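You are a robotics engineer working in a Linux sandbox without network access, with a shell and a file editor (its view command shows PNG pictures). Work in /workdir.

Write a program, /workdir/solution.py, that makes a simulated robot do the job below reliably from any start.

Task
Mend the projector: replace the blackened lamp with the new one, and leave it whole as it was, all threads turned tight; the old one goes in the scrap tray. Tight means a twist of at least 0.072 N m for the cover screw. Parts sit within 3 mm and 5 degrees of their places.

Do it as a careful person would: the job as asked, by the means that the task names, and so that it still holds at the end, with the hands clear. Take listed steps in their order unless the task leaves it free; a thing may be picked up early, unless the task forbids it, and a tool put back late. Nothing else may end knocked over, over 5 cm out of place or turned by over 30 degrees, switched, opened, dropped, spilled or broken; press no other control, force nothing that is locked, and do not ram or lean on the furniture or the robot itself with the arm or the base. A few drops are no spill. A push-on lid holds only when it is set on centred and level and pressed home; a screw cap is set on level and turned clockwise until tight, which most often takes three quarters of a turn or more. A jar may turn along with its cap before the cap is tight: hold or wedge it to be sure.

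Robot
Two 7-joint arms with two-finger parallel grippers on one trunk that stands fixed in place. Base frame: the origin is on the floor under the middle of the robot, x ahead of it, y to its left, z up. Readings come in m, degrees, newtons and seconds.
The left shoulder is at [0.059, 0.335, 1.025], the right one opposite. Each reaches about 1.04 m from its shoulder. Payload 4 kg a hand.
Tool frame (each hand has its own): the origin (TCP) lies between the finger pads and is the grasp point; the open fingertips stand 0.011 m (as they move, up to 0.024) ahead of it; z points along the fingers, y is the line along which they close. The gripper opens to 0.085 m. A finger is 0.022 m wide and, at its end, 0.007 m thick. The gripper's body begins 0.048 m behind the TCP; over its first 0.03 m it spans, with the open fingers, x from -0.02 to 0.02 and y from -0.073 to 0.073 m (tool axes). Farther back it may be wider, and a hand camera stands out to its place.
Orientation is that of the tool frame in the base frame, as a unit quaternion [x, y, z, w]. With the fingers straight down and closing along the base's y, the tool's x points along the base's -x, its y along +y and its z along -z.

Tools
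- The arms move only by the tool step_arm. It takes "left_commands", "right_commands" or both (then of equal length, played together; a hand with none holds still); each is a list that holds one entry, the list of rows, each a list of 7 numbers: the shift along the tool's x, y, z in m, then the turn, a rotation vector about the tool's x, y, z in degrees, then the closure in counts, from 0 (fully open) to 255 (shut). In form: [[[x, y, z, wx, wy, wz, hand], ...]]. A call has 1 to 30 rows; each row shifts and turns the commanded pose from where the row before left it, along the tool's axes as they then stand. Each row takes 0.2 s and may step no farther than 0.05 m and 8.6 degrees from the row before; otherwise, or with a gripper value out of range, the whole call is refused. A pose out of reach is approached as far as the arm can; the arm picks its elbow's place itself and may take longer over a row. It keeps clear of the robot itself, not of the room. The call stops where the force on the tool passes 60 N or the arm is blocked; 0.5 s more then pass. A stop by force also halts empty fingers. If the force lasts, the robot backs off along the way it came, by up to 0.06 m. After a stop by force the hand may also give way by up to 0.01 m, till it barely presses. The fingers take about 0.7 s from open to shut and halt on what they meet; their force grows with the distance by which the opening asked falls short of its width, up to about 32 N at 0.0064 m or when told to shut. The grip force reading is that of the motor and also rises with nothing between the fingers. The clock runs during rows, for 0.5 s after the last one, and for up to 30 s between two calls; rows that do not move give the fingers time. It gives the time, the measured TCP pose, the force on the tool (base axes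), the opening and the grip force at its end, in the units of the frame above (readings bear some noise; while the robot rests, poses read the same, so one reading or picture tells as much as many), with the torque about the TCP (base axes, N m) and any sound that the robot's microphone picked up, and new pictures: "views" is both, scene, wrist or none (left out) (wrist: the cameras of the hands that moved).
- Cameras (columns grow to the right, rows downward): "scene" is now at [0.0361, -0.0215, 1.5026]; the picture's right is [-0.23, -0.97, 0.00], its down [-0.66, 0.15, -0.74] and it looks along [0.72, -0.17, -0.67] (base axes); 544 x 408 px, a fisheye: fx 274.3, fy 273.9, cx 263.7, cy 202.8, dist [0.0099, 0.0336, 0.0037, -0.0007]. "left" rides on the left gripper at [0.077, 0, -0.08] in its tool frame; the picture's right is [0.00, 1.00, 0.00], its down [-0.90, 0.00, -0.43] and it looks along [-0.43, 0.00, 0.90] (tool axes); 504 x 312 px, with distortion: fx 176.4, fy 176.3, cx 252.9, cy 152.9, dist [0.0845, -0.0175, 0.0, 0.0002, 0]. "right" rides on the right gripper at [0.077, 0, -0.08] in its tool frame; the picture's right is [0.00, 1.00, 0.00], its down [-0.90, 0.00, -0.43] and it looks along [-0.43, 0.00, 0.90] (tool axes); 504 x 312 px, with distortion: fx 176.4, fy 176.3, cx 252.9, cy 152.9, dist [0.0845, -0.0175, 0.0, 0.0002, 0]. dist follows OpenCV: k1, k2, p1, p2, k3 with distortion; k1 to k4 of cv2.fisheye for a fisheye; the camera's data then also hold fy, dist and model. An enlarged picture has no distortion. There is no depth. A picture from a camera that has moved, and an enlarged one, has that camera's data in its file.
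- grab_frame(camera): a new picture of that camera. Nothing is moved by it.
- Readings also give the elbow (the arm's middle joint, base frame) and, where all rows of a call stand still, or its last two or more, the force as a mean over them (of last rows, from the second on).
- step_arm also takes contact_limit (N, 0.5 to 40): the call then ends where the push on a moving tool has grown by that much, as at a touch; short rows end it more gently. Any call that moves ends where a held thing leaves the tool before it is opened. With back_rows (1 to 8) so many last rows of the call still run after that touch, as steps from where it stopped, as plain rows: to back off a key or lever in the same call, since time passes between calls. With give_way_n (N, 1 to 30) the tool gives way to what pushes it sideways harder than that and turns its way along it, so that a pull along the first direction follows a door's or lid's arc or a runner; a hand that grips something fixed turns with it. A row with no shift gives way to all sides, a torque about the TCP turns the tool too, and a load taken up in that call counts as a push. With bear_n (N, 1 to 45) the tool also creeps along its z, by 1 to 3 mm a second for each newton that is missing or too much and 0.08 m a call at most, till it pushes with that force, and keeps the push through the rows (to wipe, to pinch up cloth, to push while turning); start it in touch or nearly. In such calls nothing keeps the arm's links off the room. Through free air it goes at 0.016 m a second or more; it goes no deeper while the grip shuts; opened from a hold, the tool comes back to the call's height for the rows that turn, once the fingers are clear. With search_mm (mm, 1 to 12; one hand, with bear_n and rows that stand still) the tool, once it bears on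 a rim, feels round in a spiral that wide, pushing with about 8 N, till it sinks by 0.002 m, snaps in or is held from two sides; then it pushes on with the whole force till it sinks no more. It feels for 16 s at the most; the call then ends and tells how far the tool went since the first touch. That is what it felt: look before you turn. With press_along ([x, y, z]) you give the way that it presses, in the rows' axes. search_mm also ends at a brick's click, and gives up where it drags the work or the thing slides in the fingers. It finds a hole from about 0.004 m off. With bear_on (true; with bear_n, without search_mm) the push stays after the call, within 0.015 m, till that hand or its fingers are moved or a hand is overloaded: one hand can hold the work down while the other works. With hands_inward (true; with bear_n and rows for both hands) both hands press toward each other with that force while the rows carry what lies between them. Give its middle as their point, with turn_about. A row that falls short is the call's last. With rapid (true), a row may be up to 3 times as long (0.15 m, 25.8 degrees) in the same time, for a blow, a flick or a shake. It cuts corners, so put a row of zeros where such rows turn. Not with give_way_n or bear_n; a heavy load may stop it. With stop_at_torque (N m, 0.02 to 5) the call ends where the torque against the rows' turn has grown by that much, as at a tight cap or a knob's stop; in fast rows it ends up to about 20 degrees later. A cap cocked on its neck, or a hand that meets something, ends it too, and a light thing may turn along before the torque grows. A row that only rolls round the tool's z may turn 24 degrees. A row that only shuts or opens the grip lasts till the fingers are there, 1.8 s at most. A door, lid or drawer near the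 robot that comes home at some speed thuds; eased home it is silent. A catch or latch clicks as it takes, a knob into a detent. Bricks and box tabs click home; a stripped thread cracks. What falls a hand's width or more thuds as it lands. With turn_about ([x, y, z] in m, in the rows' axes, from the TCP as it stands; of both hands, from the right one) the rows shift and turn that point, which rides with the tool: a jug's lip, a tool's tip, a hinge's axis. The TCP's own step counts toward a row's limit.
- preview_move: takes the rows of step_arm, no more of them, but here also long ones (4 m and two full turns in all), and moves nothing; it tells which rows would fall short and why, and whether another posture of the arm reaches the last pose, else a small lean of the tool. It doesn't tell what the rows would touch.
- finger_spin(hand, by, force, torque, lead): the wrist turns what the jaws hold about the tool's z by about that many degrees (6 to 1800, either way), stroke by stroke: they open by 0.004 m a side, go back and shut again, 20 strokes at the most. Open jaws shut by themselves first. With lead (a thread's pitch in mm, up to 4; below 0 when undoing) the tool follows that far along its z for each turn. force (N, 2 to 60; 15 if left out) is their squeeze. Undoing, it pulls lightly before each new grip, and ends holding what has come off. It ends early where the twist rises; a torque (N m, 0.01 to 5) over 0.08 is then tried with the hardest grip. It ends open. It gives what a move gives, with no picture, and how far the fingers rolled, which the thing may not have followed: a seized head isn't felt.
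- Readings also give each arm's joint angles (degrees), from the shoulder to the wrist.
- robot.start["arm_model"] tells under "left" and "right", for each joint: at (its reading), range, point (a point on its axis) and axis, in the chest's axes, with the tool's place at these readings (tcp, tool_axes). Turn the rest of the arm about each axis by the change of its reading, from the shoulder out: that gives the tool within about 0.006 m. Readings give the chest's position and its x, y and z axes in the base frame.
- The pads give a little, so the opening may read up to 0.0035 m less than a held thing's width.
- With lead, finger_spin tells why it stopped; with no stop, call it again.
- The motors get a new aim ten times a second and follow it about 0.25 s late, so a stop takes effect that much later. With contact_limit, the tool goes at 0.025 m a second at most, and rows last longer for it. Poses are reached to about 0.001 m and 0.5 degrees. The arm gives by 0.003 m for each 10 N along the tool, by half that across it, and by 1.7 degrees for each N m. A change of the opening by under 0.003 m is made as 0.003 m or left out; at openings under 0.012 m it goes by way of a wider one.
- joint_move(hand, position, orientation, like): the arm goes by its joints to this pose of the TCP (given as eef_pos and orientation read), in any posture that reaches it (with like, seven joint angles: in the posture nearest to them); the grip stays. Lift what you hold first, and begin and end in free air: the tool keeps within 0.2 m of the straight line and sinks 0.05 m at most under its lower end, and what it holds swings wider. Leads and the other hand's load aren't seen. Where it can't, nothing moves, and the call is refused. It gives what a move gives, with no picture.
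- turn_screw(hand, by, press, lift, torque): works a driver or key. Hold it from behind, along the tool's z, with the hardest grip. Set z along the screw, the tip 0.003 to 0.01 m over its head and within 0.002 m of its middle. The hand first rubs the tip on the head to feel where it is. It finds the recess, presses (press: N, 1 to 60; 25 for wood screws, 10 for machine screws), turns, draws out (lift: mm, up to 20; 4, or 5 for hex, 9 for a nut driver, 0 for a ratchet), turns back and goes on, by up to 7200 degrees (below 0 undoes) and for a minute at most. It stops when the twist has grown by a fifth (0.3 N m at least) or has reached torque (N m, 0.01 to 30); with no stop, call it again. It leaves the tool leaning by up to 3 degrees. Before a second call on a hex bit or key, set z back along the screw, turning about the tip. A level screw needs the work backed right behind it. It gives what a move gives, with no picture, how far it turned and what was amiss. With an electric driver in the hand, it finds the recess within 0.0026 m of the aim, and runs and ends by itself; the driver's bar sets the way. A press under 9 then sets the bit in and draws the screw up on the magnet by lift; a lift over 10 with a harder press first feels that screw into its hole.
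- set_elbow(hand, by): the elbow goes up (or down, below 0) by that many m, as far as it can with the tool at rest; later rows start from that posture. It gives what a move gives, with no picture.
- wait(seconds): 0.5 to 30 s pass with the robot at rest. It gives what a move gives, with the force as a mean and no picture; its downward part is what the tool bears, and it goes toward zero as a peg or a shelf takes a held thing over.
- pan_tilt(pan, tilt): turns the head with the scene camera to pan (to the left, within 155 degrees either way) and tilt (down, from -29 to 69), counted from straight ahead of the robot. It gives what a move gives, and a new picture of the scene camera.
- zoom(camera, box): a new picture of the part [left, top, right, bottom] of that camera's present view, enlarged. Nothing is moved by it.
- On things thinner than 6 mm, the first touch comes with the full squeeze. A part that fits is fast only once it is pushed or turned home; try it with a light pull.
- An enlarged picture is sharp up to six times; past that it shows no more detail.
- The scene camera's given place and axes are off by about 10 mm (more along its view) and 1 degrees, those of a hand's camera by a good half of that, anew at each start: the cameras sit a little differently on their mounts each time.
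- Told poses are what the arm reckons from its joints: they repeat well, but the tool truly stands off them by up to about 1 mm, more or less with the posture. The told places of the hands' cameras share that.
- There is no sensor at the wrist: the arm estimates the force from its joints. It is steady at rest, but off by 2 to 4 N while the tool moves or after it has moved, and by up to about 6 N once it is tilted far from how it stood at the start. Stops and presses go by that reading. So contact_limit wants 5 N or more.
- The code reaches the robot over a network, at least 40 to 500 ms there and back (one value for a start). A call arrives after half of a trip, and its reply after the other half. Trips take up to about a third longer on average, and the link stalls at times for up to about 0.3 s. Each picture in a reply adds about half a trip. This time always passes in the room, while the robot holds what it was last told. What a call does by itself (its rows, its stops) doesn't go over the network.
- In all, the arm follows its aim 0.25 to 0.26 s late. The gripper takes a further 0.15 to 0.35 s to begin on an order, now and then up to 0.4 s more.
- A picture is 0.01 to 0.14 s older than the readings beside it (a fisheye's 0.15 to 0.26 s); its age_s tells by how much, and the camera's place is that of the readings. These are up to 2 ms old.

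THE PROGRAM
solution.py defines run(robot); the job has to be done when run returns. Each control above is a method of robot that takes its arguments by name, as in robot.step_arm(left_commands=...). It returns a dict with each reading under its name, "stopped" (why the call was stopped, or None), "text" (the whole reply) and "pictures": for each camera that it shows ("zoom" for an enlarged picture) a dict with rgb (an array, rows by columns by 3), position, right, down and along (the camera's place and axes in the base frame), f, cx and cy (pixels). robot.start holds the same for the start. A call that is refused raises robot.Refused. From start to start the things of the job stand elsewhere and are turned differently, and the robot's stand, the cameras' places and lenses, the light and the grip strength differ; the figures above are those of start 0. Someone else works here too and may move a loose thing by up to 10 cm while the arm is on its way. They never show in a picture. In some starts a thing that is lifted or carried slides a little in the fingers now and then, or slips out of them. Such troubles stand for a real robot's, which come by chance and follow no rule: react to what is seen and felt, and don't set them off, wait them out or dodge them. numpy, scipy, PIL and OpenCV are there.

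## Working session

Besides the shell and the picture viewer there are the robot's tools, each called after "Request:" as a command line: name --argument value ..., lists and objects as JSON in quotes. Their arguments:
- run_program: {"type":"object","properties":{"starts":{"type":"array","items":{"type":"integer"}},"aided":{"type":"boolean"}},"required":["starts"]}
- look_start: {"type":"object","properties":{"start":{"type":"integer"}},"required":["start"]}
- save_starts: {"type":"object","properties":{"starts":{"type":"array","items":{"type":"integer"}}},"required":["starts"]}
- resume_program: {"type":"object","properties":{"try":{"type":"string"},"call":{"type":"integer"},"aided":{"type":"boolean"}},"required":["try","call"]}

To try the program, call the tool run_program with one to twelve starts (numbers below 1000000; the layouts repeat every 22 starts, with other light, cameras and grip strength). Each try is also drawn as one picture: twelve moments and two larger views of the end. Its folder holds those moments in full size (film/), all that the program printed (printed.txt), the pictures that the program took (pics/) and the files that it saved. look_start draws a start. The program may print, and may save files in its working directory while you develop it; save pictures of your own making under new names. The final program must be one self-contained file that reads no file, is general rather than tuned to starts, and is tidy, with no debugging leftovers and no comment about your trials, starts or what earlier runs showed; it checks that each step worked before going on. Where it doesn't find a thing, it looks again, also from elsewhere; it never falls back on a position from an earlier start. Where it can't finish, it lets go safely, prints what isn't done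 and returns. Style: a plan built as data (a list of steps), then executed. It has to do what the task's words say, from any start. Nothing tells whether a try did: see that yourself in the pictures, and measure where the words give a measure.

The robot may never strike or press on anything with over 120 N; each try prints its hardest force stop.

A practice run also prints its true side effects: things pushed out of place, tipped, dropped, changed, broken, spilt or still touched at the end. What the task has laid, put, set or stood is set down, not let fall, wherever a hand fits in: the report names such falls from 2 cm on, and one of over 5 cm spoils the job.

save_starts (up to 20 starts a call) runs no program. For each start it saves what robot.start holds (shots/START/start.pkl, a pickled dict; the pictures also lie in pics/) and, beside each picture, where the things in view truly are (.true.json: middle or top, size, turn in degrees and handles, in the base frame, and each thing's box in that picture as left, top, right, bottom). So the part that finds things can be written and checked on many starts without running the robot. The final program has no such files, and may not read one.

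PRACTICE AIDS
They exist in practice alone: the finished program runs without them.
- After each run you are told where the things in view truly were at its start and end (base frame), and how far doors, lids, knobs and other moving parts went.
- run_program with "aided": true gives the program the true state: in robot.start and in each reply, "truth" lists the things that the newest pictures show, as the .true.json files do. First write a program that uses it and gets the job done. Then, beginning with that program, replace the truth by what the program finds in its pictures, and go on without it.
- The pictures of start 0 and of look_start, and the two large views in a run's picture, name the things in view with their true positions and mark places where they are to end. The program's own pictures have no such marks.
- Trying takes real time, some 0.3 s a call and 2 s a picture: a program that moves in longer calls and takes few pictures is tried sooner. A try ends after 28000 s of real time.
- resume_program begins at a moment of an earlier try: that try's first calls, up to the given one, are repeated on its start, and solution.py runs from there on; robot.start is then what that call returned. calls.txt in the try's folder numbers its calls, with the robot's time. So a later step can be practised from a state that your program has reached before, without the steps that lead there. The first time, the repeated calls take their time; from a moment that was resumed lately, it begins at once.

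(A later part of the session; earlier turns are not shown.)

```bash
cd /workdir; cat src/30_arm.py
```

```text
# --------------------------------------------------------------------------------------------------- the robot

UPPER_ARM, FOREARM, WRIST_TO_TCP, LONGEST_REACH = 0.4207, 0.3144, 0.3095, 0.727
EASY_JOINTS = (-22, 19, -17, 84, 6, 78, 149)
CAMERA_MOUNT = frame((0.077, 0, -0.08)) @ turn(-25.5 * Y) @ turn(90 * Z)
FULL_OPENING, OPENING_PER_COUNT = 0.0853, 0.0003345
PAD_DEPTH, FINGER_HALF = 0.012, 0.011  # from the middle of a pad to its tip, and to its side
HOVER = 0.085  # a grip begins and ends this far over its place
HAND = [block((-20, 20), (-73, 73), (-110, -48)), block((-48, 48), (-48, 48), (-310, -78)),
        block((48, 96), (-16, 16), (-110, -72)), block((48, 72), (-50, 50), (-200, -145))]

Posture = namedtuple("Posture", "reach lean bend twist")


def fingertips_ahead(opening):
    """How far the fingertips stand ahead of the TCP: they swing forward as they close."""
    return np.sqrt(0.05715 ** 2 - (opening / 2 - 0.0062) ** 2) - 0.0331


@lru_cache
def fingers(opening):
    inner, tip = opening / 2 / MM, fingertips_ahead(opening) / MM
    return [shape for side in (-1, 1) for shape in (
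        block((-11, 11), (side * inner, side * (inner + 8)), (tip - 21, tip)),
        block((-11, 11), (side * inner, side * (inner + 14)), (tip - 39, tip - 21)),
        block((-15, 15), (side * inner, side * (inner + 28)), (-48, tip - 39)))]


def roll_between(start, goal):
    swung = turn(swing_between(start[:3, 2], goal[:3, 2])) @ start
    return turn_of(inverse(swung) @ goal)[2]


def line(start, goal, step, full_turns=0):
    """Poses along the straight way to the goal; the hand rolls the shortest way, and so many full turns more."""
    swing, roll = swing_between(start[:3, 2], goal[:3, 2]), roll_between(start, goal) + 360 * full_turns
    way = goal[:3, 3] - start[:3, 3]
    count = 1 + int(max(np.linalg.norm(way) / step, np.hypot(np.linalg.norm(swing), roll) / 8))
    return [shifted(turned_about(start, start[:3, 3], share * swing), share * way) @ turn(share * roll * Z)
            for share in np.arange(1, count + 1) / count]


def arc(start, point, angle, step):
    """Poses along a turn about the vertical through a point."""
    count = 1 + int(abs(angle) / step)
    return [turned_about(start, point, angle * share * Z) for share in np.arange(1, count + 1) / count]


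class Head:
    """The camera that overlooks the table."""

    def __init__(self, robot):
        self.robot, self.lens, self.mount = robot, robot.start["pictures"]["scene"], np.eye(4)

    def face(self, point):
        way = point - self.lens["position"]
        reply = self.robot.pan_tilt(pan=float(bearing(way)), tilt=float(min(angle_between(way, Z) - 90, 69)))
        self.lens = reply["pictures"]["scene"]

    def look(self, point, radius):
        """An enlarged picture of what lies within radius of the point."""
        way = (point - self.lens["position"]) @ told_axes(self.lens)
        pixel = [self.lens["cx"], self.lens["cy"]] + self.lens["f"] * np.radians(angle_between(way, Z)) * unit(way[:2])
        half = np.clip(self.lens["f"] * np.arctan(radius / np.linalg.norm(way)), 45, 200)
        pixel = np.clip(pixel, half, np.array(self.lens["rgb"].shape[1::-1]) - half)
        box = [round(edge) for edge in (*(pixel - half), *(pixel + half))]
        picture = self.robot.zoom(camera="scene", box=box)["pictures"]["zoom"]
        return View(picture, frame(picture["position"], told_axes(picture)), self.mount)

    def overview(self, centre):
        self.face(centre)
        across = unit(np.cross(Z, centre - self.lens["position"]))
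        return [self.look(centre + shift * across, 0.35) for shift in (0, 0.33, -0.33)] + [self.look(centre, 0.9)]

    def calibrate(self, shapes, pose):
        """Find how the camera really sits, from where it sees a thing whose pose is known."""
        middle, slack = apply(pose, middle_of(shapes)), freedom((10, 10, 10), (1, 1, 1))
        self.face(middle)
        view = self.look(middle, 0.2)
        match = slide(view, shapes, pose, 0.06, 2, view.axes[:, 2])
        match = fit([view], shapes, match.pose, slack, (12, 8, 6, 4, 3, 2), view.eye)
        if match.score > 0.5:
            self.mount = inverse(view.hand) @ pose @ inverse(match.pose) @ view.camera


class Chain:
    """An arm's joints.  The robot follows a path with the least turning of them, so their course can be foreseen."""

    def __init__(self, start, name):
        model = start["arm_model"][name]
        self.chest = frame(start["chest position"], np.transpose(start["chest axes"]))
        self.tool = frame(model["tcp"], Rotation.from_matrix(np.transpose(model["tool_axes"])).as_matrix())
        self.at, self.stops, self.points, self.axes = (np.array(model[key]) for key in ("at", "range", "point", "axis"))

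    def forward(self, joints):
        """The tool's pose, and a point and the direction of each joint's axis."""
        pose, points, axes = self.chest, [], []
        for angle, point, axis in zip(joints - self.at, self.points, unit(self.axes)):
            points.append(apply(pose, point))
            axes.append(pose[:3, :3] @ axis)
            pose = pose @ frame(point) @ turn(angle * axis) @ frame(-point)
        return pose @ self.tool, np.array(points), np.array(axes)

    def pose(self, joints):
        return self.forward(joints)[0]

    def course(self, joints, poses, margin):
        """The joints at each of the poses, as far as they keep that margin from their stops and need not leap."""
        found = []
        for goal in poses:
            last = joints
            for _ in range(3):
                pose, points, axes = self.forward(joints)
                levers = np.hstack([np.cross(axes, pose[:3, 3] - points), axes]).T
                error = [*(goal - pose)[:3, 3], *np.radians(turn_of(goal @ inverse(pose)))]
                joints = joints + np.degrees(np.linalg.pinv(levers) @ error)
            room = np.minimum(joints - self.stops[:, 0], self.stops[:, 1] - joints).min()
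            if room < margin or abs(joints - last).max() > 25 or np.linalg.norm(error) > MM:
                break
            found.append(joints)
        return found


class Arm:
    def __init__(self, robot, name, side):
        self.robot, self.name, self.side = robot, name, side
        self.chain = Chain(robot.start, name)
        self.shoulder = np.array([0.059, 0.335 * side, 1.025])
        self.lens, self.mount = robot.start["pictures"][name], CAMERA_MOUNT
        self.closure = 0
        self.held = self.hold = self.grip = None  # the part in the fingers, its hold, and its pose in the tool frame
        self.stuck = False
        self.read(robot.start)

    def read(self, reply):
        axes = Rotation.from_quat(reply[self.name + "_orientation"]).as_matrix()
        self.pose = frame(reply[self.name + "_eef_pos"], axes)
        self.opening = reply[self.name + "_gripper_width"]
        self.lift = reply[self.name + "_contact_force"][2]
        self.joints = np.array(reply[self.name + "_joint angles"])
        self.twist = -self.side * self.joints[6]
        if self.held and self.opening < max(self.hold.width - 0.008, 0.003):
            raise Trouble(f"the {self.give_up().name} slipped out of the fingers")

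    def give_up(self):
        part, self.held = self.held, None
        part.lost_at = apply(self.pose @ self.grip, part.middle)
        return part

    # What it can reach.

    def bearing_to(self, point):
        return bearing(point - self.shoulder)

    def posture(self, pose):
        """With the elbow up: the wrist's distance from the shoulder, the upper arm's lean and the wrist's angles."""
        span = pose[:3, 3] - WRIST_TO_TCP * pose[:3, 2] - self.shoulder
        reach = np.linalg.norm(span)
        along = (FOREARM ** 2 - UPPER_ARM ** 2 + reach ** 2) / (2 * reach)
        up = unit(Z - span * span[2] / reach ** 2)
        forearm = along * span / reach - np.sqrt(max(FOREARM ** 2 - along ** 2, 0)) * up
        hinge = np.cross(forearm, pose[:3, 2]) @ pose[:3, :3]
        return Posture(reach, angle_between(span, Z) - angle_between(span, span - forearm),
                       angle_between(forearm, pose[:3, 2]), np.degrees(np.arctan2(hinge[0], -hinge[1])))

    def strain(self, pose):
        """How near the pose is to the arm's limits: 0 is at ease, and infinity is beyond them."""
        reach, lean, bend, twist = self.posture(pose)
        shares = [(reach - 0.67) / (LONGEST_REACH - 0.67), (0.4 - reach) / 0.1, (22 - lean) / 14, (bend - 100) / 12,
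                  (40 - bend) / 25, (abs(twist) - 110) / 50]
        return np.inf if max(shares) > 1 else float(np.sum(np.maximum(shares, 0) ** 2))

    def is_tangled(self):
        """Whether the arm got stuck, or its shoulder or wrist has bent over to the other side."""
        return self.stuck or min(self.joints[1], self.joints[5]) < 0

    def joint_move(self, pose, like):
        """Go to the pose by the joints, and tell whether the robot found a way."""
        try:
            self.read(self.robot.joint_move(hand=self.name, position=pose[:3, 3].tolist(), like=like.tolist(),
                                            orientation=Rotation.from_matrix(pose[:3, :3]).as_quat().tolist()))
        except self.robot.Refused:
            return False
        return True

    def turn_joints(self, joints):
        """Rise, then turn all joints together to these angles: at one go, or else in short stages."""
        joints, goal = np.array(joints), self.chain.pose(joints)
        if self.pose[2, 3] < goal[2, 3] - 0.02:
            self.play(self.rows(line(self.pose, self.drawn_in(at_least(self.pose, goal[2, 3])), 0.02)))
        if not self.joint_move(goal, joints):
            for stages_left in range(8, 0, -1):
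                like = self.joints + (joints - self.joints) / stages_left
                pose = at_least(self.chain.pose(like), goal[2, 3])
                if not self.joint_move(pose, like):
                    self.play(self.rows(line(self.pose, pose, 0.01)) + self.still())
        self.stuck = abs(self.joints - joints).max() > 25
        if self.stuck:
            raise Trouble(f"the {self.name} arm cannot change its posture")

    def raise_elbow(self):
        """Over many moves the elbow wanders off to the side, and the joints come near their ends."""
        if abs(self.joints[2]) > 40:
            self.read(self.robot.set_elbow(hand=self.name, by=0.3))

    def drawn_in(self, pose):
        """The pose, brought towards the shoulder as far as is needed to reach it."""
        inward = unit((self.shoulder - pose[:3, 3]) * [1, 1, 0])
        for _ in range(100):
            if self.posture(pose).reach < LONGEST_REACH:
                break
            pose = shifted(pose, 3 * MM * inward)
        return pose

    # Moving.

    def rows(self, poses):
        rows, last = [], self.pose
        for pose in poses:
            change = inverse(last) @ pose
            shift, spin = change[:3, 3].round(4), turn_of(change).round(1)
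            rows.append([*shift.tolist(), *spin.tolist(), self.closure])
            last = last @ frame(shift) @ turn(spin)
        return rows

    def still(self):
        return [[0] * 6 + [self.closure]]

    def play(self, rows, **options):
        """Run the rows, and tell whether the arm was stopped on the way."""
        for first in range(0, len(rows), 30):
            reply = self.robot.step_arm(**{self.name + "_commands": [rows[first:first + 30]]}, **options)
            self.read(reply)
            if reply["stopped"]:
                return True
        return False

    def is_at(self, goal, within, degrees):
        return is_near(self.pose, goal, within, degrees)

    def move(self, goal, full_turns=0):
        self.play(self.rows(line(self.pose, goal, 0.035, full_turns)) + self.still())
        if not self.is_at(goal, 0.006, 2):
            self.play(self.rows(line(self.pose, goal, 0.02)) + self.still())
        if not self.is_at(goal, 0.02, 6):
            self.stuck = True
            raise Trouble(f"the {self.name} arm did not get where it should")

    def settle(self, goal):
        """Take out what is left of the error at the end of a move."""
        for _ in range(4):
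            if self.is_at(goal, 0.4 * MM, 0.3):
                return
            self.play(self.rows(line(self.pose, goal, 0.01)) + self.still(), contact_limit=12)

    def roll_to(self, pose, way):
        """Roll the hand that way about its own axis, till it is turned like the pose."""
        angle = way * ((way * roll_between(self.pose, pose) + 10) % 360 - 10)
        count = 1 + int(abs(angle) / 23)
        self.play([[0, 0, 0, 0, 0, round(angle / count, 2), self.closure]] * count)

    def feel_to(self, goal, step=0.005, limit=10):
        """Go slowly towards the goal, and tell whether something was touched."""
        return self.play(self.rows(line(self.pose, goal, step)), contact_limit=limit)

    def touch_down(self, depth, limit=6):
        return self.feel_to(shifted(self.pose, -depth * Z), MM, limit)

    def pressing(self, force):
        """The options for a call that presses down with so much more than the force that is read now."""
        return {"bear_n": float(max(self.lift + force, 1)), "press_along": (-Z @ self.pose[:3, :3]).tolist()}

    def travel(self, goal, height):
        """Go up to the height, across and down, turning the wrist the way round that its stops allow."""
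        def above(pose):
            return self.drawn_in(at_least(pose, height))

        def full_turns():
            return round((self.twist - self.posture(above(goal)).twist - roll_between(self.pose, goal)) / 360)

        if full_turns() or not self.is_at(goal, 0.03, 20):
            if self.pose[2, 3] < height - 0.01:
                self.move(above(self.pose))
            self.move(above(goal), full_turns())
        if not self.is_at(goal, 0.003, 1):
            self.move(goal)

    def open_to(self, opening):
        closure = int(np.clip((FULL_OPENING - opening) / OPENING_PER_COUNT, 0, 255))
        if closure != self.closure:
            self.closure = closure
            self.play(self.still())

    def release(self, hold):
        """Open the fingers a little, and draw them off upwards before they spread."""
        start = self.pose
        self.open_to(hold.width + 0.016)
        self.feel_to(shifted(start, 0.04 * Z))
        self.move(self.drawn_in(shifted(start, HOVER * Z)))
        self.open_to(FULL_OPENING)

    # Seeing.

    def picture(self, left=0, top=0, width=504):
        box = [round(left), round(top), round(left + width), min(round(top + width * 312 / 504), 312)]
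        picture = self.robot.zoom(camera=self.name, box=box)["pictures"]["zoom"]
        view = View(picture, frame(self.pose[:3, 3], told_axes(picture) @ CAMERA_MOUNT[:3, :3].T), self.mount)
        view.in_the_way = [(fingers(round(self.opening, 3)), view.hand)]
        return view

    def overview(self):
        return [self.picture(left, top, 300) for top, left in product((0, 126), (0, 204))] + [self.picture()]

    def look(self, point, radius):
        """An enlarged picture of what lies within radius of the point."""
        x, y, depth = apply(inverse(self.pose @ self.mount), point)
        depth = max(depth, 0.02)
        offset, (k1, k2) = complex(x, y) / depth, self.lens["dist"][:2]
        square = min(abs(offset), 1.5) ** 2
        offset *= 1 + k1 * square + k2 * square ** 2
        pixel = complex(self.lens["cx"], self.lens["cy"]) + self.lens["f"] * offset
        height = np.clip(2.2 * self.lens["f"] * radius / depth, 52, 312)
        width = height * 504 / 312
        return self.picture(np.clip(pixel.real - width / 2, 0, 504 - width),
                            np.clip(pixel.imag - height / 2, 0, 312 - height), width)

    def calibrate(self):
        """Find how the camera really sits on the hand, from where it sees the open fingers.  Tells if that worked."""
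        self.open_to(FULL_OPENING)
        whole, *close = self.picture(), self.picture(20, 150, 252), self.picture(232, 150, 252)
        for view in [whole, *close]:
            view.in_the_way = []
        hand, along, slack = whole.hand, whole.axes[:, 2], freedom((4, 4, 4), (0.5, 0.5, 0.5))
        match = best(slide(whole, FINGER_RIMS, shifted(hand, depth * along), 0.014, 2, along)
                     for depth in np.linspace(-0.016, 0.016, 9))
        match = fit([whole], FINGER_RIMS, match.pose, slack, (8, 5, 3), whole.eye)
        match = fit(close, FINGER_RIMS + FINGER_SEAMS, match.pose, slack, pivot=whole.eye)
        if match.score > 0.7:
            self.mount = inverse(match.pose) @ whole.camera
        return match.score > 0.7

    def check_grip(self):
        """Measure how the part sits in the fingers: it may have slid down, or swung unless it hangs straight."""
        part = self.held
        view = self.look(apply(self.pose @ self.grip, part.middle), part.radius + 0.01)
        pose, hinge = view.hand @ self.grip, view.hand[:3, 1]
        pads = apply(view.hand, (fingertips_ahead(self.opening) - PAD_DEPTH) * Z)
        may_swing = not part.is_round(part.origin)
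        slack = freedom((2, 1, 2), (0.3, 3 * may_swing, 2), view.hand[:3, :3])
        guesses = [shifted(turned_about(pose, pads, swing * hinge), MM * (across * np.cross(hinge, Z) - drop * Z))
                   for swing in (range(-32, 33, 4) if may_swing else [0])
                   for across, drop in product((-3, 0, 3), range(-12, 28, 3))]
        rough = sorted(guesses, key=lambda guess: -score(view, part.shapes, guess))
        matches = [fit([view], part.shapes, guess, slack, (10, 6, 4, 3, 2, 1.5)) for guess in [pose] + rough[:4]]
        match = max(matches, key=lambda m: m.score - 8 * distance(apply(m.pose @ inverse(pose), pads), pads))
        if match.score > 0.5:
            self.grip = inverse(view.hand) @ match.pose

    def height_over(self, place):
        return apply(self.pose @ self.grip - place, self.held.middle)[2]

    def holds_over(self, place, height):
        """Whether the held part is more than that over the place, and has not just slid down in the fingers."""
        if self.height_over(place) > height:
            self.check_grip()
        return self.height_over(place) > height
```

```bash
cd /workdir; cat src/40_bench.py
```

```text
# ---------------------------------------------------------------------------------------------------- the bench

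FAIR_MATCH, CLEAR_MATCH, SURE_MATCH = 0.45, 0.6, 0.75
ROOMY = 0.02
WORK_AREA = 0.48  # round the projector; farther out there may be a wall
ROBOT_AREA = 0.4  # round the trunk
SCATTER = 0.25  # round where a screw was dropped
SLANTS = (30, 45, 15)
# Where the left hand overlooks the table, mirrored for the right one: heading, tilt, roll, x, y and height.
LOOKOUTS = [(10, 17, 0, 0.53, 0.2, 0.32), (-25, 25, 180, 0.585, 0.09, 0.35), (5, 25, 180, 0.637, 0.385, 0.35)]

Option = namedtuple("Option", "cost arm pose hold", defaults=[None] * 3)


class HeldFast(Trouble):
    """A part does not come away under a light pull."""


def cheapest(options, trouble):
    option = min(options, key=lambda option: option.cost, default=Option(np.inf))
    if option.cost == np.inf:
        raise Trouble(trouble)
    return option


def clearance(boxes, obstacles):
    """The least gap between two sets of boxes, up to ROOMY."""
    low, high = boxes.min(axis=1)[:, None], boxes.max(axis=1)[:, None]
    apart = np.maximum(low - obstacles.max(axis=1), obstacles.min(axis=1) - high).max(axis=2)
    return min([ROOMY] + [gap_between(boxes[i], obstacles[k]) for i, k in np.argwhere(apart < ROOMY)])


class Bench:
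    """Keeps track of where the things are, looks for them and carries them about."""

    def __init__(self, robot):
        self.head, self.arms = Head(robot), [Arm(robot, "left", 1), Arm(robot, "right", -1)]
        self.at_work = None
        self.table = 0.75  # a usual height, till the projector has been seen
        self.bad_spots = []  # where a part was to be set down, but no table was felt
        lamp_stances = [resting(0.004, [0]), resting(0.014, range(0, 360, 20), 90)]
        self.projector = Part("projector", PROJECTOR, [resting(DECK_HEIGHT, ALL_ROUND)])
        self.leaflet = Part("leaflet", LEAFLET, [resting(0.137, ALL_ROUND, -60)])
        self.tray = Part("scrap tray", TRAY, [resting(0, HALF_ROUND)])
        self.driver = Part("screwdriver", DRIVER, [resting(0.0155, ALL_ROUND, 83.5)], BY_HANDLE, BY_HANDLE_ANYHOW)
        self.new_lamp = Part("new lamp", [*LAMP_ENDS, lathe(BULB, LIGHT)], lamp_stances, BY_BULB, BY_BASE)
        self.old_lamp = Part("blackened lamp", [*LAMP_ENDS, lathe(BULB, DARK)], lamp_stances, BY_BULB, BY_BASE)
        self.shield = Part("heat shield", SHIELD, [resting(0.004, [0]), resting(0.022, range(0, 360, 20), 90)],
                           BY_SLEEVE)
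        self.cover = Part("cover", COVER, [resting(0.009, HALF_ROUND)], BY_SIDES)
        self.pegs = Part("pair of pegs", PEGS, [resting(0.02, ALL_ROUND)])
        self.fitted = [self.old_lamp, self.shield, self.cover]
        self.parts = [self.projector, self.leaflet, self.tray, self.driver, self.new_lamp, self.pegs, *self.fitted]
        self.screws = [Screw(Socket(self.projector, MM * np.array([*post, 0]) + COVER_TOP * Z, THREAD_LENGTH),
                             Socket(self.pegs, MM * np.array([*spot, 0]), 0)) for post, spot in zip(POSTS, PEG_SPOTS)]

    # Going about.

    def rest(self, arm):
        if arm.is_tangled():
            arm.turn_joints(EASY_JOINTS)
        arm.travel(arm.chain.pose(EASY_JOINTS), self.table + 0.25)

    def make_way(self):
        if self.at_work:
            self.rest(self.at_work)
        self.at_work = None

    def go(self, arm, pose):
        """One arm works at a time: the other one first goes out of its way."""
        if self.at_work is not arm or arm.is_tangled():
            self.make_way()
        self.at_work = arm
        arm.travel(pose, self.table + 0.25)
        arm.raise_elbow()

    def recover(self):
        """After a mishap: open an empty hand and lift it straight up, clear of everything."""
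        for arm in self.arms:
            if not arm.held:
                arm.open_to(min(arm.opening + 0.012, FULL_OPENING))
            if arm.pose[2, 3] < self.table + 0.24:
                arm.feel_to(shifted(arm.pose, 0.03 * Z), limit=20)
                arm.move(arm.drawn_in(shifted(arm.pose, (self.table + 0.25 - arm.pose[2, 3]) * Z)))
            if not arm.held:
                arm.open_to(FULL_OPENING)

    def holder(self, part):
        return next((arm for arm in self.arms if arm.held is part), None)

    def usable_arms(self):
        return [arm for arm in self.arms if arm.held] or self.arms

    def known(self, *but):
        return [part for part in self.parts if part.pose is not None and part not in but]

    def obstacles(self, *but):
        return np.reshape([box for part in self.known(*but) for box in part.boxes(part.pose)], (-1, 8, 3))

    def middle_of_work(self):
        return np.array([0.68, 0, self.table] if self.projector.pose is None
                        else [*self.projector.centre[:2], self.table])

    def effort(self, arm, pose, opening, obstacles, least_gap=0.003, rise=HOVER):
        """What it costs to bring the hand down to the pose: infinity where that is out of reach or too tight."""
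        strain = arm.strain(pose) + arm.strain(shifted(pose, rise * Z))
        if strain == np.inf:
            return np.inf
        boxes = apply(pose, [shape.box for shape in HAND + fingers(opening)])
        astray = (abs(boxes[..., 1]) > 0.5) & (level_distance(boxes, self.middle_of_work()) > WORK_AREA + 0.14)
        if boxes[..., 2].min() < self.table or astray.any() or (arm.side * boxes[..., 1]).min() < -0.26:
            return np.inf
        gap = min(clearance(boxes, obstacles), boxes[:len(HAND), :, 2].min() - self.table - 0.008)
        return strain + 3 * (1 - gap / ROOMY) if gap > least_gap else np.inf

    def grip_effort(self, arm, pose, hold, obstacles):
        return self.effort(arm, shifted(pose, hold.touch * Z), hold.opening, obstacles, hold.least_gap)

    # Finding things.

    def note(self, part, pose):
        if part is self.cover and pose[:3, 0] @ self.projector.pose[:3, 0] < 0:
            pose = pose @ turn(180 * Z)  # it looks the same from both ends
        part.pose = pose
        if part is self.projector:
            self.table = pose[2, 3] - DECK_HEIGHT
            for inner in self.fitted:
                inner.pose = pose
        for screw in self.screws:
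            if screw.socket and screw.socket.thing is part:
                screw.pose = pose @ screw.socket.places[0]

    def note_table(self, height):
        """Take the table's height from a touch, which is surer than a match."""
        for thing in (self.pegs, self.projector):
            thing.give = 0
            self.note(thing, shifted(thing.pose, (height + (thing.stances[0].pose - thing.pose)[2, 3]) * Z))

    def marks(self, part, close):
        """The shapes by which the part is known, from close by or from afar."""
        if part is self.pegs:
            holes = [hole for screw, hole in zip(self.screws, PEG_HOLES) if screw.socket is not screw.peg]
            return PEG_TOPS + holes + (BOARD_CORNER if close else PEGS + BOARD)
        if part is not self.projector:
            return part.shapes
        return (DECK if close else PROJECTOR) + (COVER if self.cover in self.fitted else [])

    def what_hides(self, part):
        but = [part, self.tray, *([self.cover] if part is self.projector and self.cover in self.fitted else [])]
        return [(other.shapes, other.pose) for other in self.known(*but)]

    def with_what_hides(self, view, part):
        view.in_the_way += self.what_hides(part)
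        view.in_the_way += [(arm.held.shapes, arm.pose @ arm.grip) for arm in self.arms if arm.held]
        for other in self.screws if part in self.screws else ():
            if other is not part and other.socket:
                view.overlook(apply(other.pose, BY_HEAD.height * Z), 0.007)
        return view

    def viewpoint(self, part, pose, point, away, slants):
        """The easiest hand pose for a clear look at a point of the part, from that far and at one of the slants."""
        obstacles, hiding, options = self.obstacles(), self.what_hides(part), []
        for arm, heading, slant in product(self.usable_arms(), ALL_ROUND, slants):
            eye, hand = point - away * pointing(heading, slant)[:3, 2], pointing(heading, slant + 10, 180)
            hand = shifted(hand, eye - apply(hand, arm.mount[:3, 3]))
            cost = self.effort(arm, hand, FULL_OPENING, obstacles, rise=0) + slants.index(slant)
            if cost < np.inf:
                cost += 2 * distance(arm.pose[:3, 3], eye) + abs(arm.posture(hand).twist - arm.twist) / 180
                options.append(Option(cost + 6 * (1 - part.share_in_sight(pose, eye, hiding)), arm, hand))
        return cheapest(options, f"no hand can look at the {part.name}")

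    def floor_under(self, point):
        """The point, lowered onto the top of whatever is under it."""
        things = [(part.shapes, part.pose) for part in self.known(self.leaflet, self.tray)] + [(BOARD, self.pegs.pose)]
        tops = [pose[2, 3] + shape.box[-1, 2] for shapes, pose in things if is_upright(pose) for shape in shapes
                if all(abs(apply(inverse(pose), point) - shape.box.mean(axis=0))[:2] < np.ptp(shape.box, 0)[:2] / 2)]
        return np.array([*point[:2], max([self.table] + tops)])

    def guesses_near(self, part, pose):
        """The ways in which the part may rest, if it is about where that pose has it."""
        middle = apply(pose, part.middle)
        if part in self.screws:
            spot = self.floor_under(middle)
            at_hole = any(level_distance(socket.mouth[:3, 3], spot) < 0.008 for socket in (part.hole, part.peg))
            return part.poses_at(spot) + part.places([spot], part.LEANING_IN_A_HOLE, ALL_ROUND if at_hole else ())
        guesses = [turned_about(pose, middle, angle * Z) for angle in ([0] if part.is_round(pose) else [0, -7, 7])]
        return guesses + ([] if is_upright(part.stances[-1].pose) else part.poses_at([*middle[:2], self.table]))

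    def examine(self, arm, part, guess, doubt=0.02):
        """Match the part in an enlarged picture of where it is thought to be."""
        middle, radius = apply(guess, part.middle), part.radius
        if part is self.projector:
            middle, radius = apply(guess, 0.04 * Z), 0.06
        view = self.with_what_hides(arm.look(middle, radius + 0.6 * doubt), part)
        return locate(view, self.marks(part, True), self.guesses_near(part, guess), doubt, part.slack)

    def verify(self, part, guesses):
        """Take a hand's camera close to each of the guesses, till one of them proves to be the part."""
        found = []
        for guess in guesses:
            if best(found).score > SURE_MATCH:
                break
            try:
                _, arm, pose, _ = self.viewpoint(part, guess, apply(guess, part.middle), part.radius + 0.22, SLANTS)
            except Trouble:
                continue
            self.go(arm, pose)
            found.append(self.examine(arm, part, self.examine(arm, part, guess, 0.045).pose))
        if best(found).score > CLEAR_MATCH:
            self.note(part, best(found).pose)
        return best(found).score > CLEAR_MATCH

    def lookouts(self, arm):
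        return [shifted(pointing(heading * arm.side, tilt, roll), (x, y * arm.side, self.table + height))
                for heading, tilt, roll, x, y, height in LOOKOUTS]

    def overviews(self):
        """Sets of pictures of the table: first from the head, then from the hands, the nearest lookout first."""
        self.make_way()
        yield self.head.overview(self.middle_of_work())
        stops = [(arm, pose) for arm in self.usable_arms() for pose in self.lookouts(arm)]
        for arm, pose in sorted(stops, key=lambda stop: distance(stop[1][:3, 3], self.middle_of_work())):
            self.go(arm, pose)
            yield arm.overview()

    def sight(self, part, views):
        radius = WORK_AREA + (0.3 if self.projector.pose is None else 0)
        views = [self.with_what_hides(view, part) for view in views]
        found = sightings(views, part, self.marks(part, False), self.middle_of_work(), radius)
        return [match for match in found if level_distance(match.pose[:3, 3], 0) > ROBOT_AREA]

    def spots_near(self, centre):
        """Spots to look at, so that all surfaces round the centre are seen; the nearest first."""
        spots = []
        for spot in sorted(spots_round(centre, SCATTER, 0.015).reshape(-1, 3), key=lambda spot: distance(spot, centre)):
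            spot = self.floor_under(spot)
            if level_distance(spot, centre) < SCATTER and all(distance(spot, other) > 0.04 for other in spots):
                spots.append(spot)
        return spots

    def search(self, part):
        """A screw is too small to be seen from afar, and is looked for spot by spot round where it fell."""
        if part in self.screws:
            rounds = [part.places(self.spots_near(part.lost_at), part.ON_ITS_SIDE, [0])]
        else:
            rounds = ([match.pose for match in self.sight(part, views)[:3] if match.score > FAIR_MATCH]
                      for views in self.overviews())
        if not any(self.verify(part, guesses) for guesses in rounds):
            raise Trouble(f"found no {part.name}")

    def find(self, part):
        """A part that has got lost may have dropped back to where it came from, into its seat, or on the table."""
        if part.pose is None and not self.holder(part):
            likely = []
            if part.lost_at is not None:
                likely = [pose for pose in (part.origin, self.projector.pose)
                          if level_distance(apply(pose, part.middle), part.lost_at) < 0.03]
                likely += part.places([[*part.lost_at[:2], self.table]], part.stances[0], [yaw_of(part.origin)])
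            if not self.verify(part, likely):
                self.search(part)

    def confirm(self, arm, part):
        """Make sure of where the part is: someone may have moved it."""
        match = self.examine(arm, part, part.pose)
        if match.score > CLEAR_MATCH:
            self.note(part, match.pose)
        elif not self.verify(part, [part.pose]):
            self.search(part)

    def approach(self, thing, plan, lookout):
        """Go and look at the thing from the lookout for the planned option; plan anew if it is elsewhere."""
        for _ in range(4):
            option, expected = plan(), thing.pose
            self.go(option.arm, lookout(option))
            self.confirm(option.arm, thing)
            if is_near(expected, thing.pose, 0.012, 10):
                self.go(option.arm, lookout(option))
                return option._replace(pose=thing.pose @ inverse(expected) @ option.pose)
        raise Trouble(f"the {thing.name} is not where it was seen")

    def free_places(self, part, stance, yaws):
        """Poses of the part near the projector where the table or the board is bare all under it, best first."""
        def has_room(place):
            cells = (np.vstack(part.boxes(place)) + apply(place, part.middle) - 2 * spots[0, 0]) / (2 * cell)
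            return pick_up_pixels(room, cells[:, 0] + 1j * cells[:, 1]).min() > part.radius / 2

        cell, centre, found = 0.005, self.middle_of_work(), []
        spots = spots_round(centre, WORK_AREA + 0.07, cell)
        self.make_way()
        self.head.face(centre)
        view = self.head.look(centre, WORK_AREA + 0.1)
        away = {thing: level_distance(spots, thing.centre) - thing.radius for thing in self.known(self.leaflet)}
        room = cell * np.max([bare_room(view, spots, (away[thing] > 0) & (away[thing] < 0.05))
                              for thing in (self.projector, self.tray, self.driver) if thing in away], axis=0)
        apart = np.min([gaps for thing, gaps in away.items() if thing is not part]
                       + [level_distance(spots, bad) - 0.03 for bad in self.bad_spots], axis=0)
        out = level_distance(spots, centre)
        merit = np.minimum(room, 0.08) + 0.5 * np.minimum(apart, 0.14) - 0.1 * out
        for arm in self.usable_arms():
            left = (out < WORK_AREA) & (np.minimum(room, apart) > 0.04)
            left &= abs(level_distance(spots, arm.shoulder) - 0.56) < 0.14
            for _ in range(8):
                if left.any():
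                    found.append((merit[left].max(), spots[left][merit[left].argmax()]))
                    left &= level_distance(spots, found[-1][1]) > 0.04
        found.sort(key=lambda pair: -pair[0])
        return list(filter(has_room, part.places([spot for _, spot in found], stance, yaws)))

    # Carrying things.  A place is a pose of the part, relative to an anchor, or in the base frame without one.

    def choose_place(self, arm, part, hold, grip, anchor, places):
        base = np.eye(4) if anchor is None else anchor.pose
        obstacles = self.obstacles(part, self.tray, *(self.fitted if anchor is self.projector else []))
        options = [Option(self.grip_effort(arm, base @ place @ inverse(grip), hold, obstacles) + rank / len(places),
                          arm, base @ place) for rank, place in enumerate(places)]
        return min(options, key=lambda option: option.cost, default=Option(np.inf))

    def choose_grasp(self, part, pose, anchor, places):
        """The easiest way to take the part from the pose to one of the places.  Other holds are a last resort."""
        obstacles = self.obstacles(part)
        options = [Option(10 * rank + cost + self.grip_effort(arm, hand, hold, obstacles), arm, hand, hold)
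                   for rank, hold in enumerate(part.holds[:1] if is_upright(pose) else part.holds)
                   for cost, hand in part.grasps(pose, hold) for arm in self.arms]
        chosen, tried = Option(np.inf), 0
        for cost, arm, hand, hold in sorted(options, key=lambda option: option.cost):
            if cost >= chosen.cost or tried > 20:
                break
            cost += self.choose_place(arm, part, hold, inverse(hand) @ pose, anchor, places).cost
            tried += cost < np.inf
            if cost < chosen.cost:
                chosen = Option(cost, arm, hand, hold)
        return chosen

    def can_carry(self, part, anchor, places):
        arm = self.holder(part)
        if arm:
            return self.choose_place(arm, part, arm.hold, arm.grip, anchor, places).cost < np.inf
        return self.choose_grasp(part, part.pose, anchor, places).cost < np.inf

    def seize(self, part, anchor, places):
        """Close the fingers on the part, with a grip that suits one of the places.  Returns the arm and the hold."""
        def plan():
            return cheapest([self.choose_grasp(part, part.pose, anchor, places or [part.pose])],
                            f"no hand can take the {part.name} to its place")

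        self.find(part)
        _, arm, grasp, hold = self.approach(self.projector if part in self.fitted else part, plan,
                                            lambda option: shifted(option.pose, HOVER * Z))
        arm.open_to(hold.opening)
        arm.move(shifted(grasp, 0.05 * Z))
        if arm.feel_to(shifted(grasp, 0.004 * Z)) and not arm.is_at(grasp, 0.008, 2):
            raise Trouble(f"something is in the way of the fingers at the {part.name}")
        for higher in (0, 0.002, 0.004):  # the fingers may close on the holder that the part lies in
            arm.open_to(hold.opening)
            arm.settle(shifted(grasp, higher * Z))
            arm.open_to(0)
            if arm.opening < hold.width + 0.004:
                break
        if not -0.005 < arm.opening - hold.width < 0.004:
            raise Trouble(f"the fingers did not get the {part.name}")
        return arm, hold

    def take(self, part, anchor, places):
        """Pick the part up, unless it is in a hand already, and return the arm."""
        if self.holder(part):
            return self.holder(part)
        arm, hold = self.seize(part, anchor, places)
        grasp, fitted = arm.pose, self.fitted
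        arm.held, arm.hold, arm.grip, part.origin, part.pose = part, hold, inverse(grasp) @ part.pose, part.pose, None
        self.fitted = [inner for inner in fitted if inner is not part]
        if arm.feel_to(shifted(grasp, 0.025 * Z), 0.003, 14 if part is self.cover else 30):
            arm.held, part.pose, self.fitted = None, part.origin, fitted
            arm.feel_to(grasp)
            raise HeldFast(f"the {part.name} is still held fast")
        arm.move(shifted(grasp, HOVER * Z))
        return arm

    def put(self, arm, anchor, places):
        """Set the held part down on the best of the places, let go and look whether it is there."""
        part = arm.held

        def plan():
            return cheapest([self.choose_place(arm, part, arm.hold, arm.grip, anchor, places)],
                            f"no place for the {part.name}")

        def hand_at(place, lift):
            return shifted(place @ inverse(arm.grip), lift * Z)

        def beside(option):
            hand = hand_at(option.pose, HOVER + part.radius - 0.02)
            return arm.drawn_in(shifted(hand, -1.2 * part.radius * unit(hand[:3, 0] * [1, 1, 0])))

        arm.check_grip()
        if anchor is None:
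            place = plan().pose
            self.go(arm, hand_at(place, HOVER))
        else:
            place = self.approach(anchor, plan, beside).pose
        arm.move(hand_at(place, HOVER))
        arm.check_grip()
        arm.move(hand_at(place, HOVER))
        touched = arm.feel_to(hand_at(place, 0.022))
        if not touched:
            arm.settle(hand_at(place, 0.018))
        pressing = arm.pressing(10)
        touched = touched or arm.touch_down(0.033)
        if anchor is self.projector:
            self.push_home(arm, place, pressing)
        elif not touched or arm.holds_over(place, 0.012):
            self.bad_spots.append(place[:3, 3])
            raise Trouble(f"the {part.name} does not rest on the table")
        self.let_go(arm)
        if anchor is self.projector:
            self.check_seat(arm, part)
        else:
            self.confirm(arm, part)

    def let_go(self, arm):
        part = arm.give_up()
        part.pose = arm.pose @ arm.grip
        if is_upright(part.pose):
            part.pose = turned_about(part.pose, part.pose[:3, 3], swing_between(part.pose[:3, 2], Z))
        arm.release(arm.hold)

    def push_home(self, arm, seat, pressing):
        """Press the held part down; if it then stands on the rim, feel it into its seat."""
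        arm.play(arm.still() * 4, **pressing)
        if arm.holds_over(seat, 0.003) and arm.height_over(seat) < 0.018:
            arm.play(arm.still() * 3, search_mm=4, **pressing)
        if arm.holds_over(seat, 0.003):
            raise Trouble(f"the {arm.held.name} does not go into its seat")

    def check_seat(self, arm, part):
        """Look whether the part stands in its seat, and not higher up."""
        others = self.fitted
        self.fitted = others + [part]
        self.confirm(arm, self.projector)
        view = self.with_what_hides(arm.look(part.centre, part.radius + 0.012), part)
        match = best(fit([view], part.shapes, shifted(part.pose, lift * Z), freedom((0.5, 0.5, 1), (0, 0, 0)))
                     for lift in (0, 0.006, 0.013))
        if match.score < FAIR_MATCH or match.pose[2, 3] - part.pose[2, 3] > 0.004:
            self.fitted, part.pose = others, None if match.score < FAIR_MATCH else match.pose
            raise Trouble(f"the {part.name} is not in its seat")

    def carry(self, part, anchor, places):
        self.put(self.take(part, anchor, places), anchor, places)
```

```bash
cd /workdir; sed -n 1,260p src/50_job.py
```

```text
# ---------------------------------------------------------------------------------------------------- the job

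LOOSEN, TIGHTEN = 1, -1  # the way a screw turns, seen from above
BIT_OFFSET = -11.5  # from a screw's slots to the heading of a hand whose driver fits them
LEADS = (10, 22, 10, 34, 10)  # round by round, the driver is set on this far short of the slots and turned into them
ENOUGH_TURN = 24  # with the driver: this frees a tight screw, and takes a snug one well past the twist asked for
STROKE, RISE_PER_STROKE = 270, 0.000525  # with the fingers
UPRIGHT_REACH, LONGEST_SLIDE = 0.69, 0.035  # from a shoulder to a screw; of the projector on the table
# Where a screw is tried, in millimetres from where the hole was seen, till it goes in.
TRIALS = [(0, 0, 0)] + [(1.8 * np.cos(at), 1.8 * np.sin(at), 0) for at in np.radians([0, 180, 60, 240, 120, 300])]
# The driver's tip is rubbed over a screw's head in this spiral, in millimetres, till it drops into the recess.
RUB = [(reach * np.cos(at), 0.6 * reach * np.sin(at), 0)
       for reach, at in zip(np.interp(range(26), (0, 16, 21, 24), (0.5, 2.2, 2.2, 0)), 0.9 * np.arange(26))]
# The driver is gripped from the side, so the hand has to swing round the screw.  It sets out from one of these
# postures: to pass on the arm's outside, on its inside, or straight ahead, with the elbow out and the wrist bent back.
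GATEWAYS = [(-4, 20, 1, 89, -38, 66, -90), (35, 20, 2, 90, 37, 64, 92), (-32, 45, -94, 99, -108, -64, -54)]

# The hand comes over the screw with the entry heading, goes round to the start, and swings through the angle.
Swing = namedtuple("Swing", "merit gateway entry start angle")


def short_of(hand):
    """Where the hand has a clear look at a screw's place, before it goes there."""
    return shifted(hand, 0.03 * (Z - unit(hand[:3, 0] * [1, 1, 0])))


class Job(Bench):
    def __init__(self, robot):
        super().__init__(robot)
        self.driver_home = None

    def hole_of(self, screw):
        return screw.hole.mouth[:3, 3]

    # The steps of the plan.

    def get_ready(self):
        self.withdraw()
        for arm in self.arms:
            elsewhere = self.lookouts(arm)
            while not arm.calibrate():
                if not elsewhere:
                    raise Trouble(f"the {arm.name} camera does not show its fingers clearly")
                self.go(arm, elsewhere.pop(0))

    def survey(self):
        self.mind_the_leaflet()
        self.search(self.projector)
        self.make_way()
        self.head.calibrate(self.marks(self.projector, False), self.projector.pose)
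        self.mind_the_leaflet()
        for part in (self.tray, self.driver, self.new_lamp, self.pegs):
            self.search(part)

    def bring_projector_near(self):
        """The fingertips can only turn a screw from straight above: slide the projector if one is too far out."""
        ways = [min(((arm.shoulder - self.hole_of(screw)) * [1, 1, 0] for arm in self.arms), key=np.linalg.norm)
                for screw in self.screws]
        way = max(ways, key=np.linalg.norm)
        pull = unit(way) * np.clip(np.linalg.norm(way) - UPRIGHT_REACH, 0, LONGEST_SLIDE)
        goal = shifted(self.projector.pose, pull)
        room = clearance(np.array(self.projector.boxes(goal)), self.obstacles(self.projector, *self.fitted))
        if np.linalg.norm(pull) > 0.01 and room > 0.005:
            arm, hold = self.seize(self.cover, None, [])
            start = arm.pose[:3, 3]
            arm.feel_to(shifted(arm.pose, pull), 0.002, 25)
            self.note(self.projector, shifted(self.projector.pose, (arm.pose[:3, 3] - start) * [1, 1, 0]))
            arm.release(hold)
            self.confirm(arm, self.projector)

    def stand_ready(self, name):
        """See to it that the part stands upright, where a hand can take it to its seat."""
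        part = getattr(self, name)
        for _ in range(4):
            self.find(part)
            upright = is_upright(part.origin if self.holder(part) else part.pose)
            if upright and self.can_carry(part, self.projector, self.seats(part)):
                return
            self.move_to_free_spot(part)
        raise Trouble(f"the {part.name} cannot be stood up within reach")

    def drive_screws(self, way):
        """Turn both screws with the driver, till their slots are seen to have gone round far enough."""
        leads = list(LEADS)
        while True:
            self.put_driver_back()
            to_do = [screw for screw in self.screws if not self.is_driven(screw, way)]
            if not to_do:
                return
            if not leads:
                raise Trouble("the driver does not turn the screws")
            arm, lead = self.take_driver(), leads.pop(0)
            for screw in to_do:
                self.drive(arm, screw, way, lead)

    def undo_screw(self, number):
        height = 0
        for _ in range(4):
            strokes = max(round((THREAD_LENGTH - height) / RISE_PER_STROKE), 1) + 1
            height, kept_hold = self.spin(self.screws[number], LOOSEN, [STROKE] * strokes)
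            if (kept_hold and height > 0.85 * THREAD_LENGTH) or height < -THREAD_LENGTH:
                return
        raise Trouble("the screw does not come up")

    def park_screw(self, number):
        screw = self.screws[number]
        try:
            self.move_screw(screw, screw.peg)
        except HeldFast:
            self.recover()
            self.spin(screw, LOOSEN, [STROKE] * 4)
            raise

    def set_aside(self, name):
        part = getattr(self, name)
        self.find(part)
        if self.holder(part) or level_distance(part.centre, self.projector.pose[:3, 3]) < 0.05:
            yaws = yaw_of(self.projector.pose) + np.array([0, 30, -30, 60, -60])
            self.carry(part, None, self.free_places(part, part.stances[0], yaws))

    def scrap_old_lamp(self):
        lamp, spots = self.old_lamp, [0 * X, 0.025 * X, -0.025 * X]
        self.find(lamp)
        if not self.is_in_tray(lamp):
            standing = is_upright(lamp.origin if self.holder(lamp) else lamp.pose)
            self.carry(lamp, self.tray, lamp.places(spots, lamp.stances[0 if standing else 1], ALL_ROUND))
        if not self.is_in_tray(lamp):
            raise Trouble("the blackened lamp is not in the tray")

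    def fit_part(self, name):
        part = getattr(self, name)
        if part not in self.fitted:
            self.stand_ready(name)
            self.carry(part, self.projector, self.seats(part))

    def run_screw_in(self, number):
        """Put the screw in its hole and spin it in, till it is down and the fingers slip on it."""
        screw = self.screws[number]
        self.move_screw(screw, screw.hole)
        for strokes in (7, 3, 3, 3):
            height = self.spin(screw, TIGHTEN, [STROKE] * strokes)[0]
            self.check_socket(self.look_into(screw.hole), screw)
            if height < 0.0008:
                before = self.slots_of(screw)
                kept_hold = self.spin(screw, TIGHTEN, [225])[1]
                if kept_hold and abs(wrapped(self.slots_of(screw) - before, 90)) < 12:
                    return
        raise Trouble("the screw does not go down")

    def withdraw(self):
        for arm in self.arms:
            self.rest(arm)
        self.at_work = None

    def put_away(self):
        self.put_driver_back()
        for arm in self.arms:
            if arm.held in self.screws:
                self.move_screw(arm.held, arm.held.peg)
            elif arm.held:
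                self.move_to_free_spot(arm.held)

    def empty_hands(self):
        """The last resort: lower what is held to where it came from, or else straight down, and let go."""
        for arm in self.arms:
            if arm.held and arm.touch_down(arm.pose[2, 3] - self.table):
                self.let_go(arm)

    # The loose parts.

    def mind_the_leaflet(self):
        """Note where the leaflet stands, if there is one: it is in the way, and it has pictures of the parts."""
        self.leaflet.pose = None
        match = best(self.sight(self.leaflet, next(self.overviews())))
        if match.score > SURE_MATCH:
            self.leaflet.pose = match.pose

    def seats(self, part):
        return [turn(yaw * Z) for yaw in ([0] if part is self.cover else ALL_ROUND)]

    def is_in_tray(self, part):
        return part.pose is not None and all(abs(apply(inverse(self.tray.pose), part.centre)) < (0.06, 0.04, 0.04))

    def move_to_free_spot(self, part):
        """Stand the part on a free spot; if no grip allows that, lay it there so that the next grip will."""
        def upright(place):
            return part.places([[*apply(place, part.middle)[:2], self.table]], part.stances[0], EVERY_WAY)

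        places = self.free_places(part, part.stances[0], EVERY_WAY)
        if self.can_carry(part, None, places):
            self.carry(part, None, places)
        else:
            self.carry(part, None, self.halfway_places(part, part.stances[-1], upright))

    def halfway_places(self, part, stance, goals):
        """Free places to lay the part, from which a new grip can take it on; goals gives the poses to go on to."""
        onward = [(self.choose_grasp(part, place, None, goals(place)).cost, place)
                  for place in self.free_places(part, stance, EVERY_WAY)]
        for most in (2, 4, 8, 16):
            places = [place for cost, place in onward if cost < most]
            if self.can_carry(part, None, places):
                break
        return places

    def take_driver(self):
        """Pick up the screwdriver; first move the new lamp away, if it stands too close for the fingers."""
        self.find(self.driver)
        self.find(self.new_lamp)
        if level_distance(self.new_lamp.centre, apply(self.driver.pose, BY_HANDLE.height * Z)) < 0.08:
            self.move_to_free_spot(self.new_lamp)
        arm = self.take(self.driver, None, [])
        if self.driver_home is None:
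            self.driver_home = self.driver.origin
        return arm

    def put_driver_back(self):
        """Lay it where it was found; if it has swung in the fingers, one end may have to touch down first."""
        home = self.driver_home
        if home is not None:
            handle, across = apply(home, BY_HANDLE.height * Z), unit(np.cross(home[:3, 2], Z))
            places = [turned_about(home, handle, tilt * across) for tilt in (0, 6, -6, 12, 18)]
            self.find(self.driver)
            if not self.can_carry(self.driver, None, places):
                self.carry(self.driver, None, self.halfway_places(self.driver, self.driver.stances[0], lambda _: places))
            self.carry(self.driver, None, places)
            self.driver_home = None

    # The screws.

    def see(self, arm, shapes, pose, turns=(0,)):
        """The match for something as small as a screw's head, within a few millimetres of the pose."""
        slack = freedom((1, 1, 0), (0, 0, 4 if len(turns) > 1 else 0))
        return locate(arm.look(pose[:3, 3], 0.01), shapes, [pose @ turn(angle * Z) for angle in turns], 0.003,
                      lambda _: slack)

    def look_into(self, socket):
        """Take a hand's camera straight over the socket, and return the arm."""
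        def plan():
            return self.viewpoint(socket.thing, socket.thing.pose, socket.mouth[:3, 3], 0.155, (0, 15, 30))

        return self.approach(socket.thing, plan, lambda option: option.pose).arm

    def check_socket(self, arm, screw):
        """Look whether the screw stands upright in its socket, and exactly where."""
        match = self.see(arm, HEAD_TOP, screw.pose)
        if match.score < CLEAR_MATCH:
            screw.lost_at, screw.socket, screw.pose = screw.centre, None, None
            raise Trouble("the screw is not in its hole")
        screw.pose = match.pose

    def find_screw(self, screw):
        """A screw that has got lost may have dropped into one of its sockets, or anywhere round about."""
        for socket in (screw.hole, screw.peg):
            if screw.pose is None and not self.holder(screw):
                if level_distance(socket.mouth[:3, 3], screw.lost_at) < 0.03:
                    match = self.see(self.look_into(socket), HEAD_TOP, socket.thing.pose @ socket.places[0])
                    if match.score > CLEAR_MATCH:
                        screw.socket, screw.pose = socket, match.pose
```

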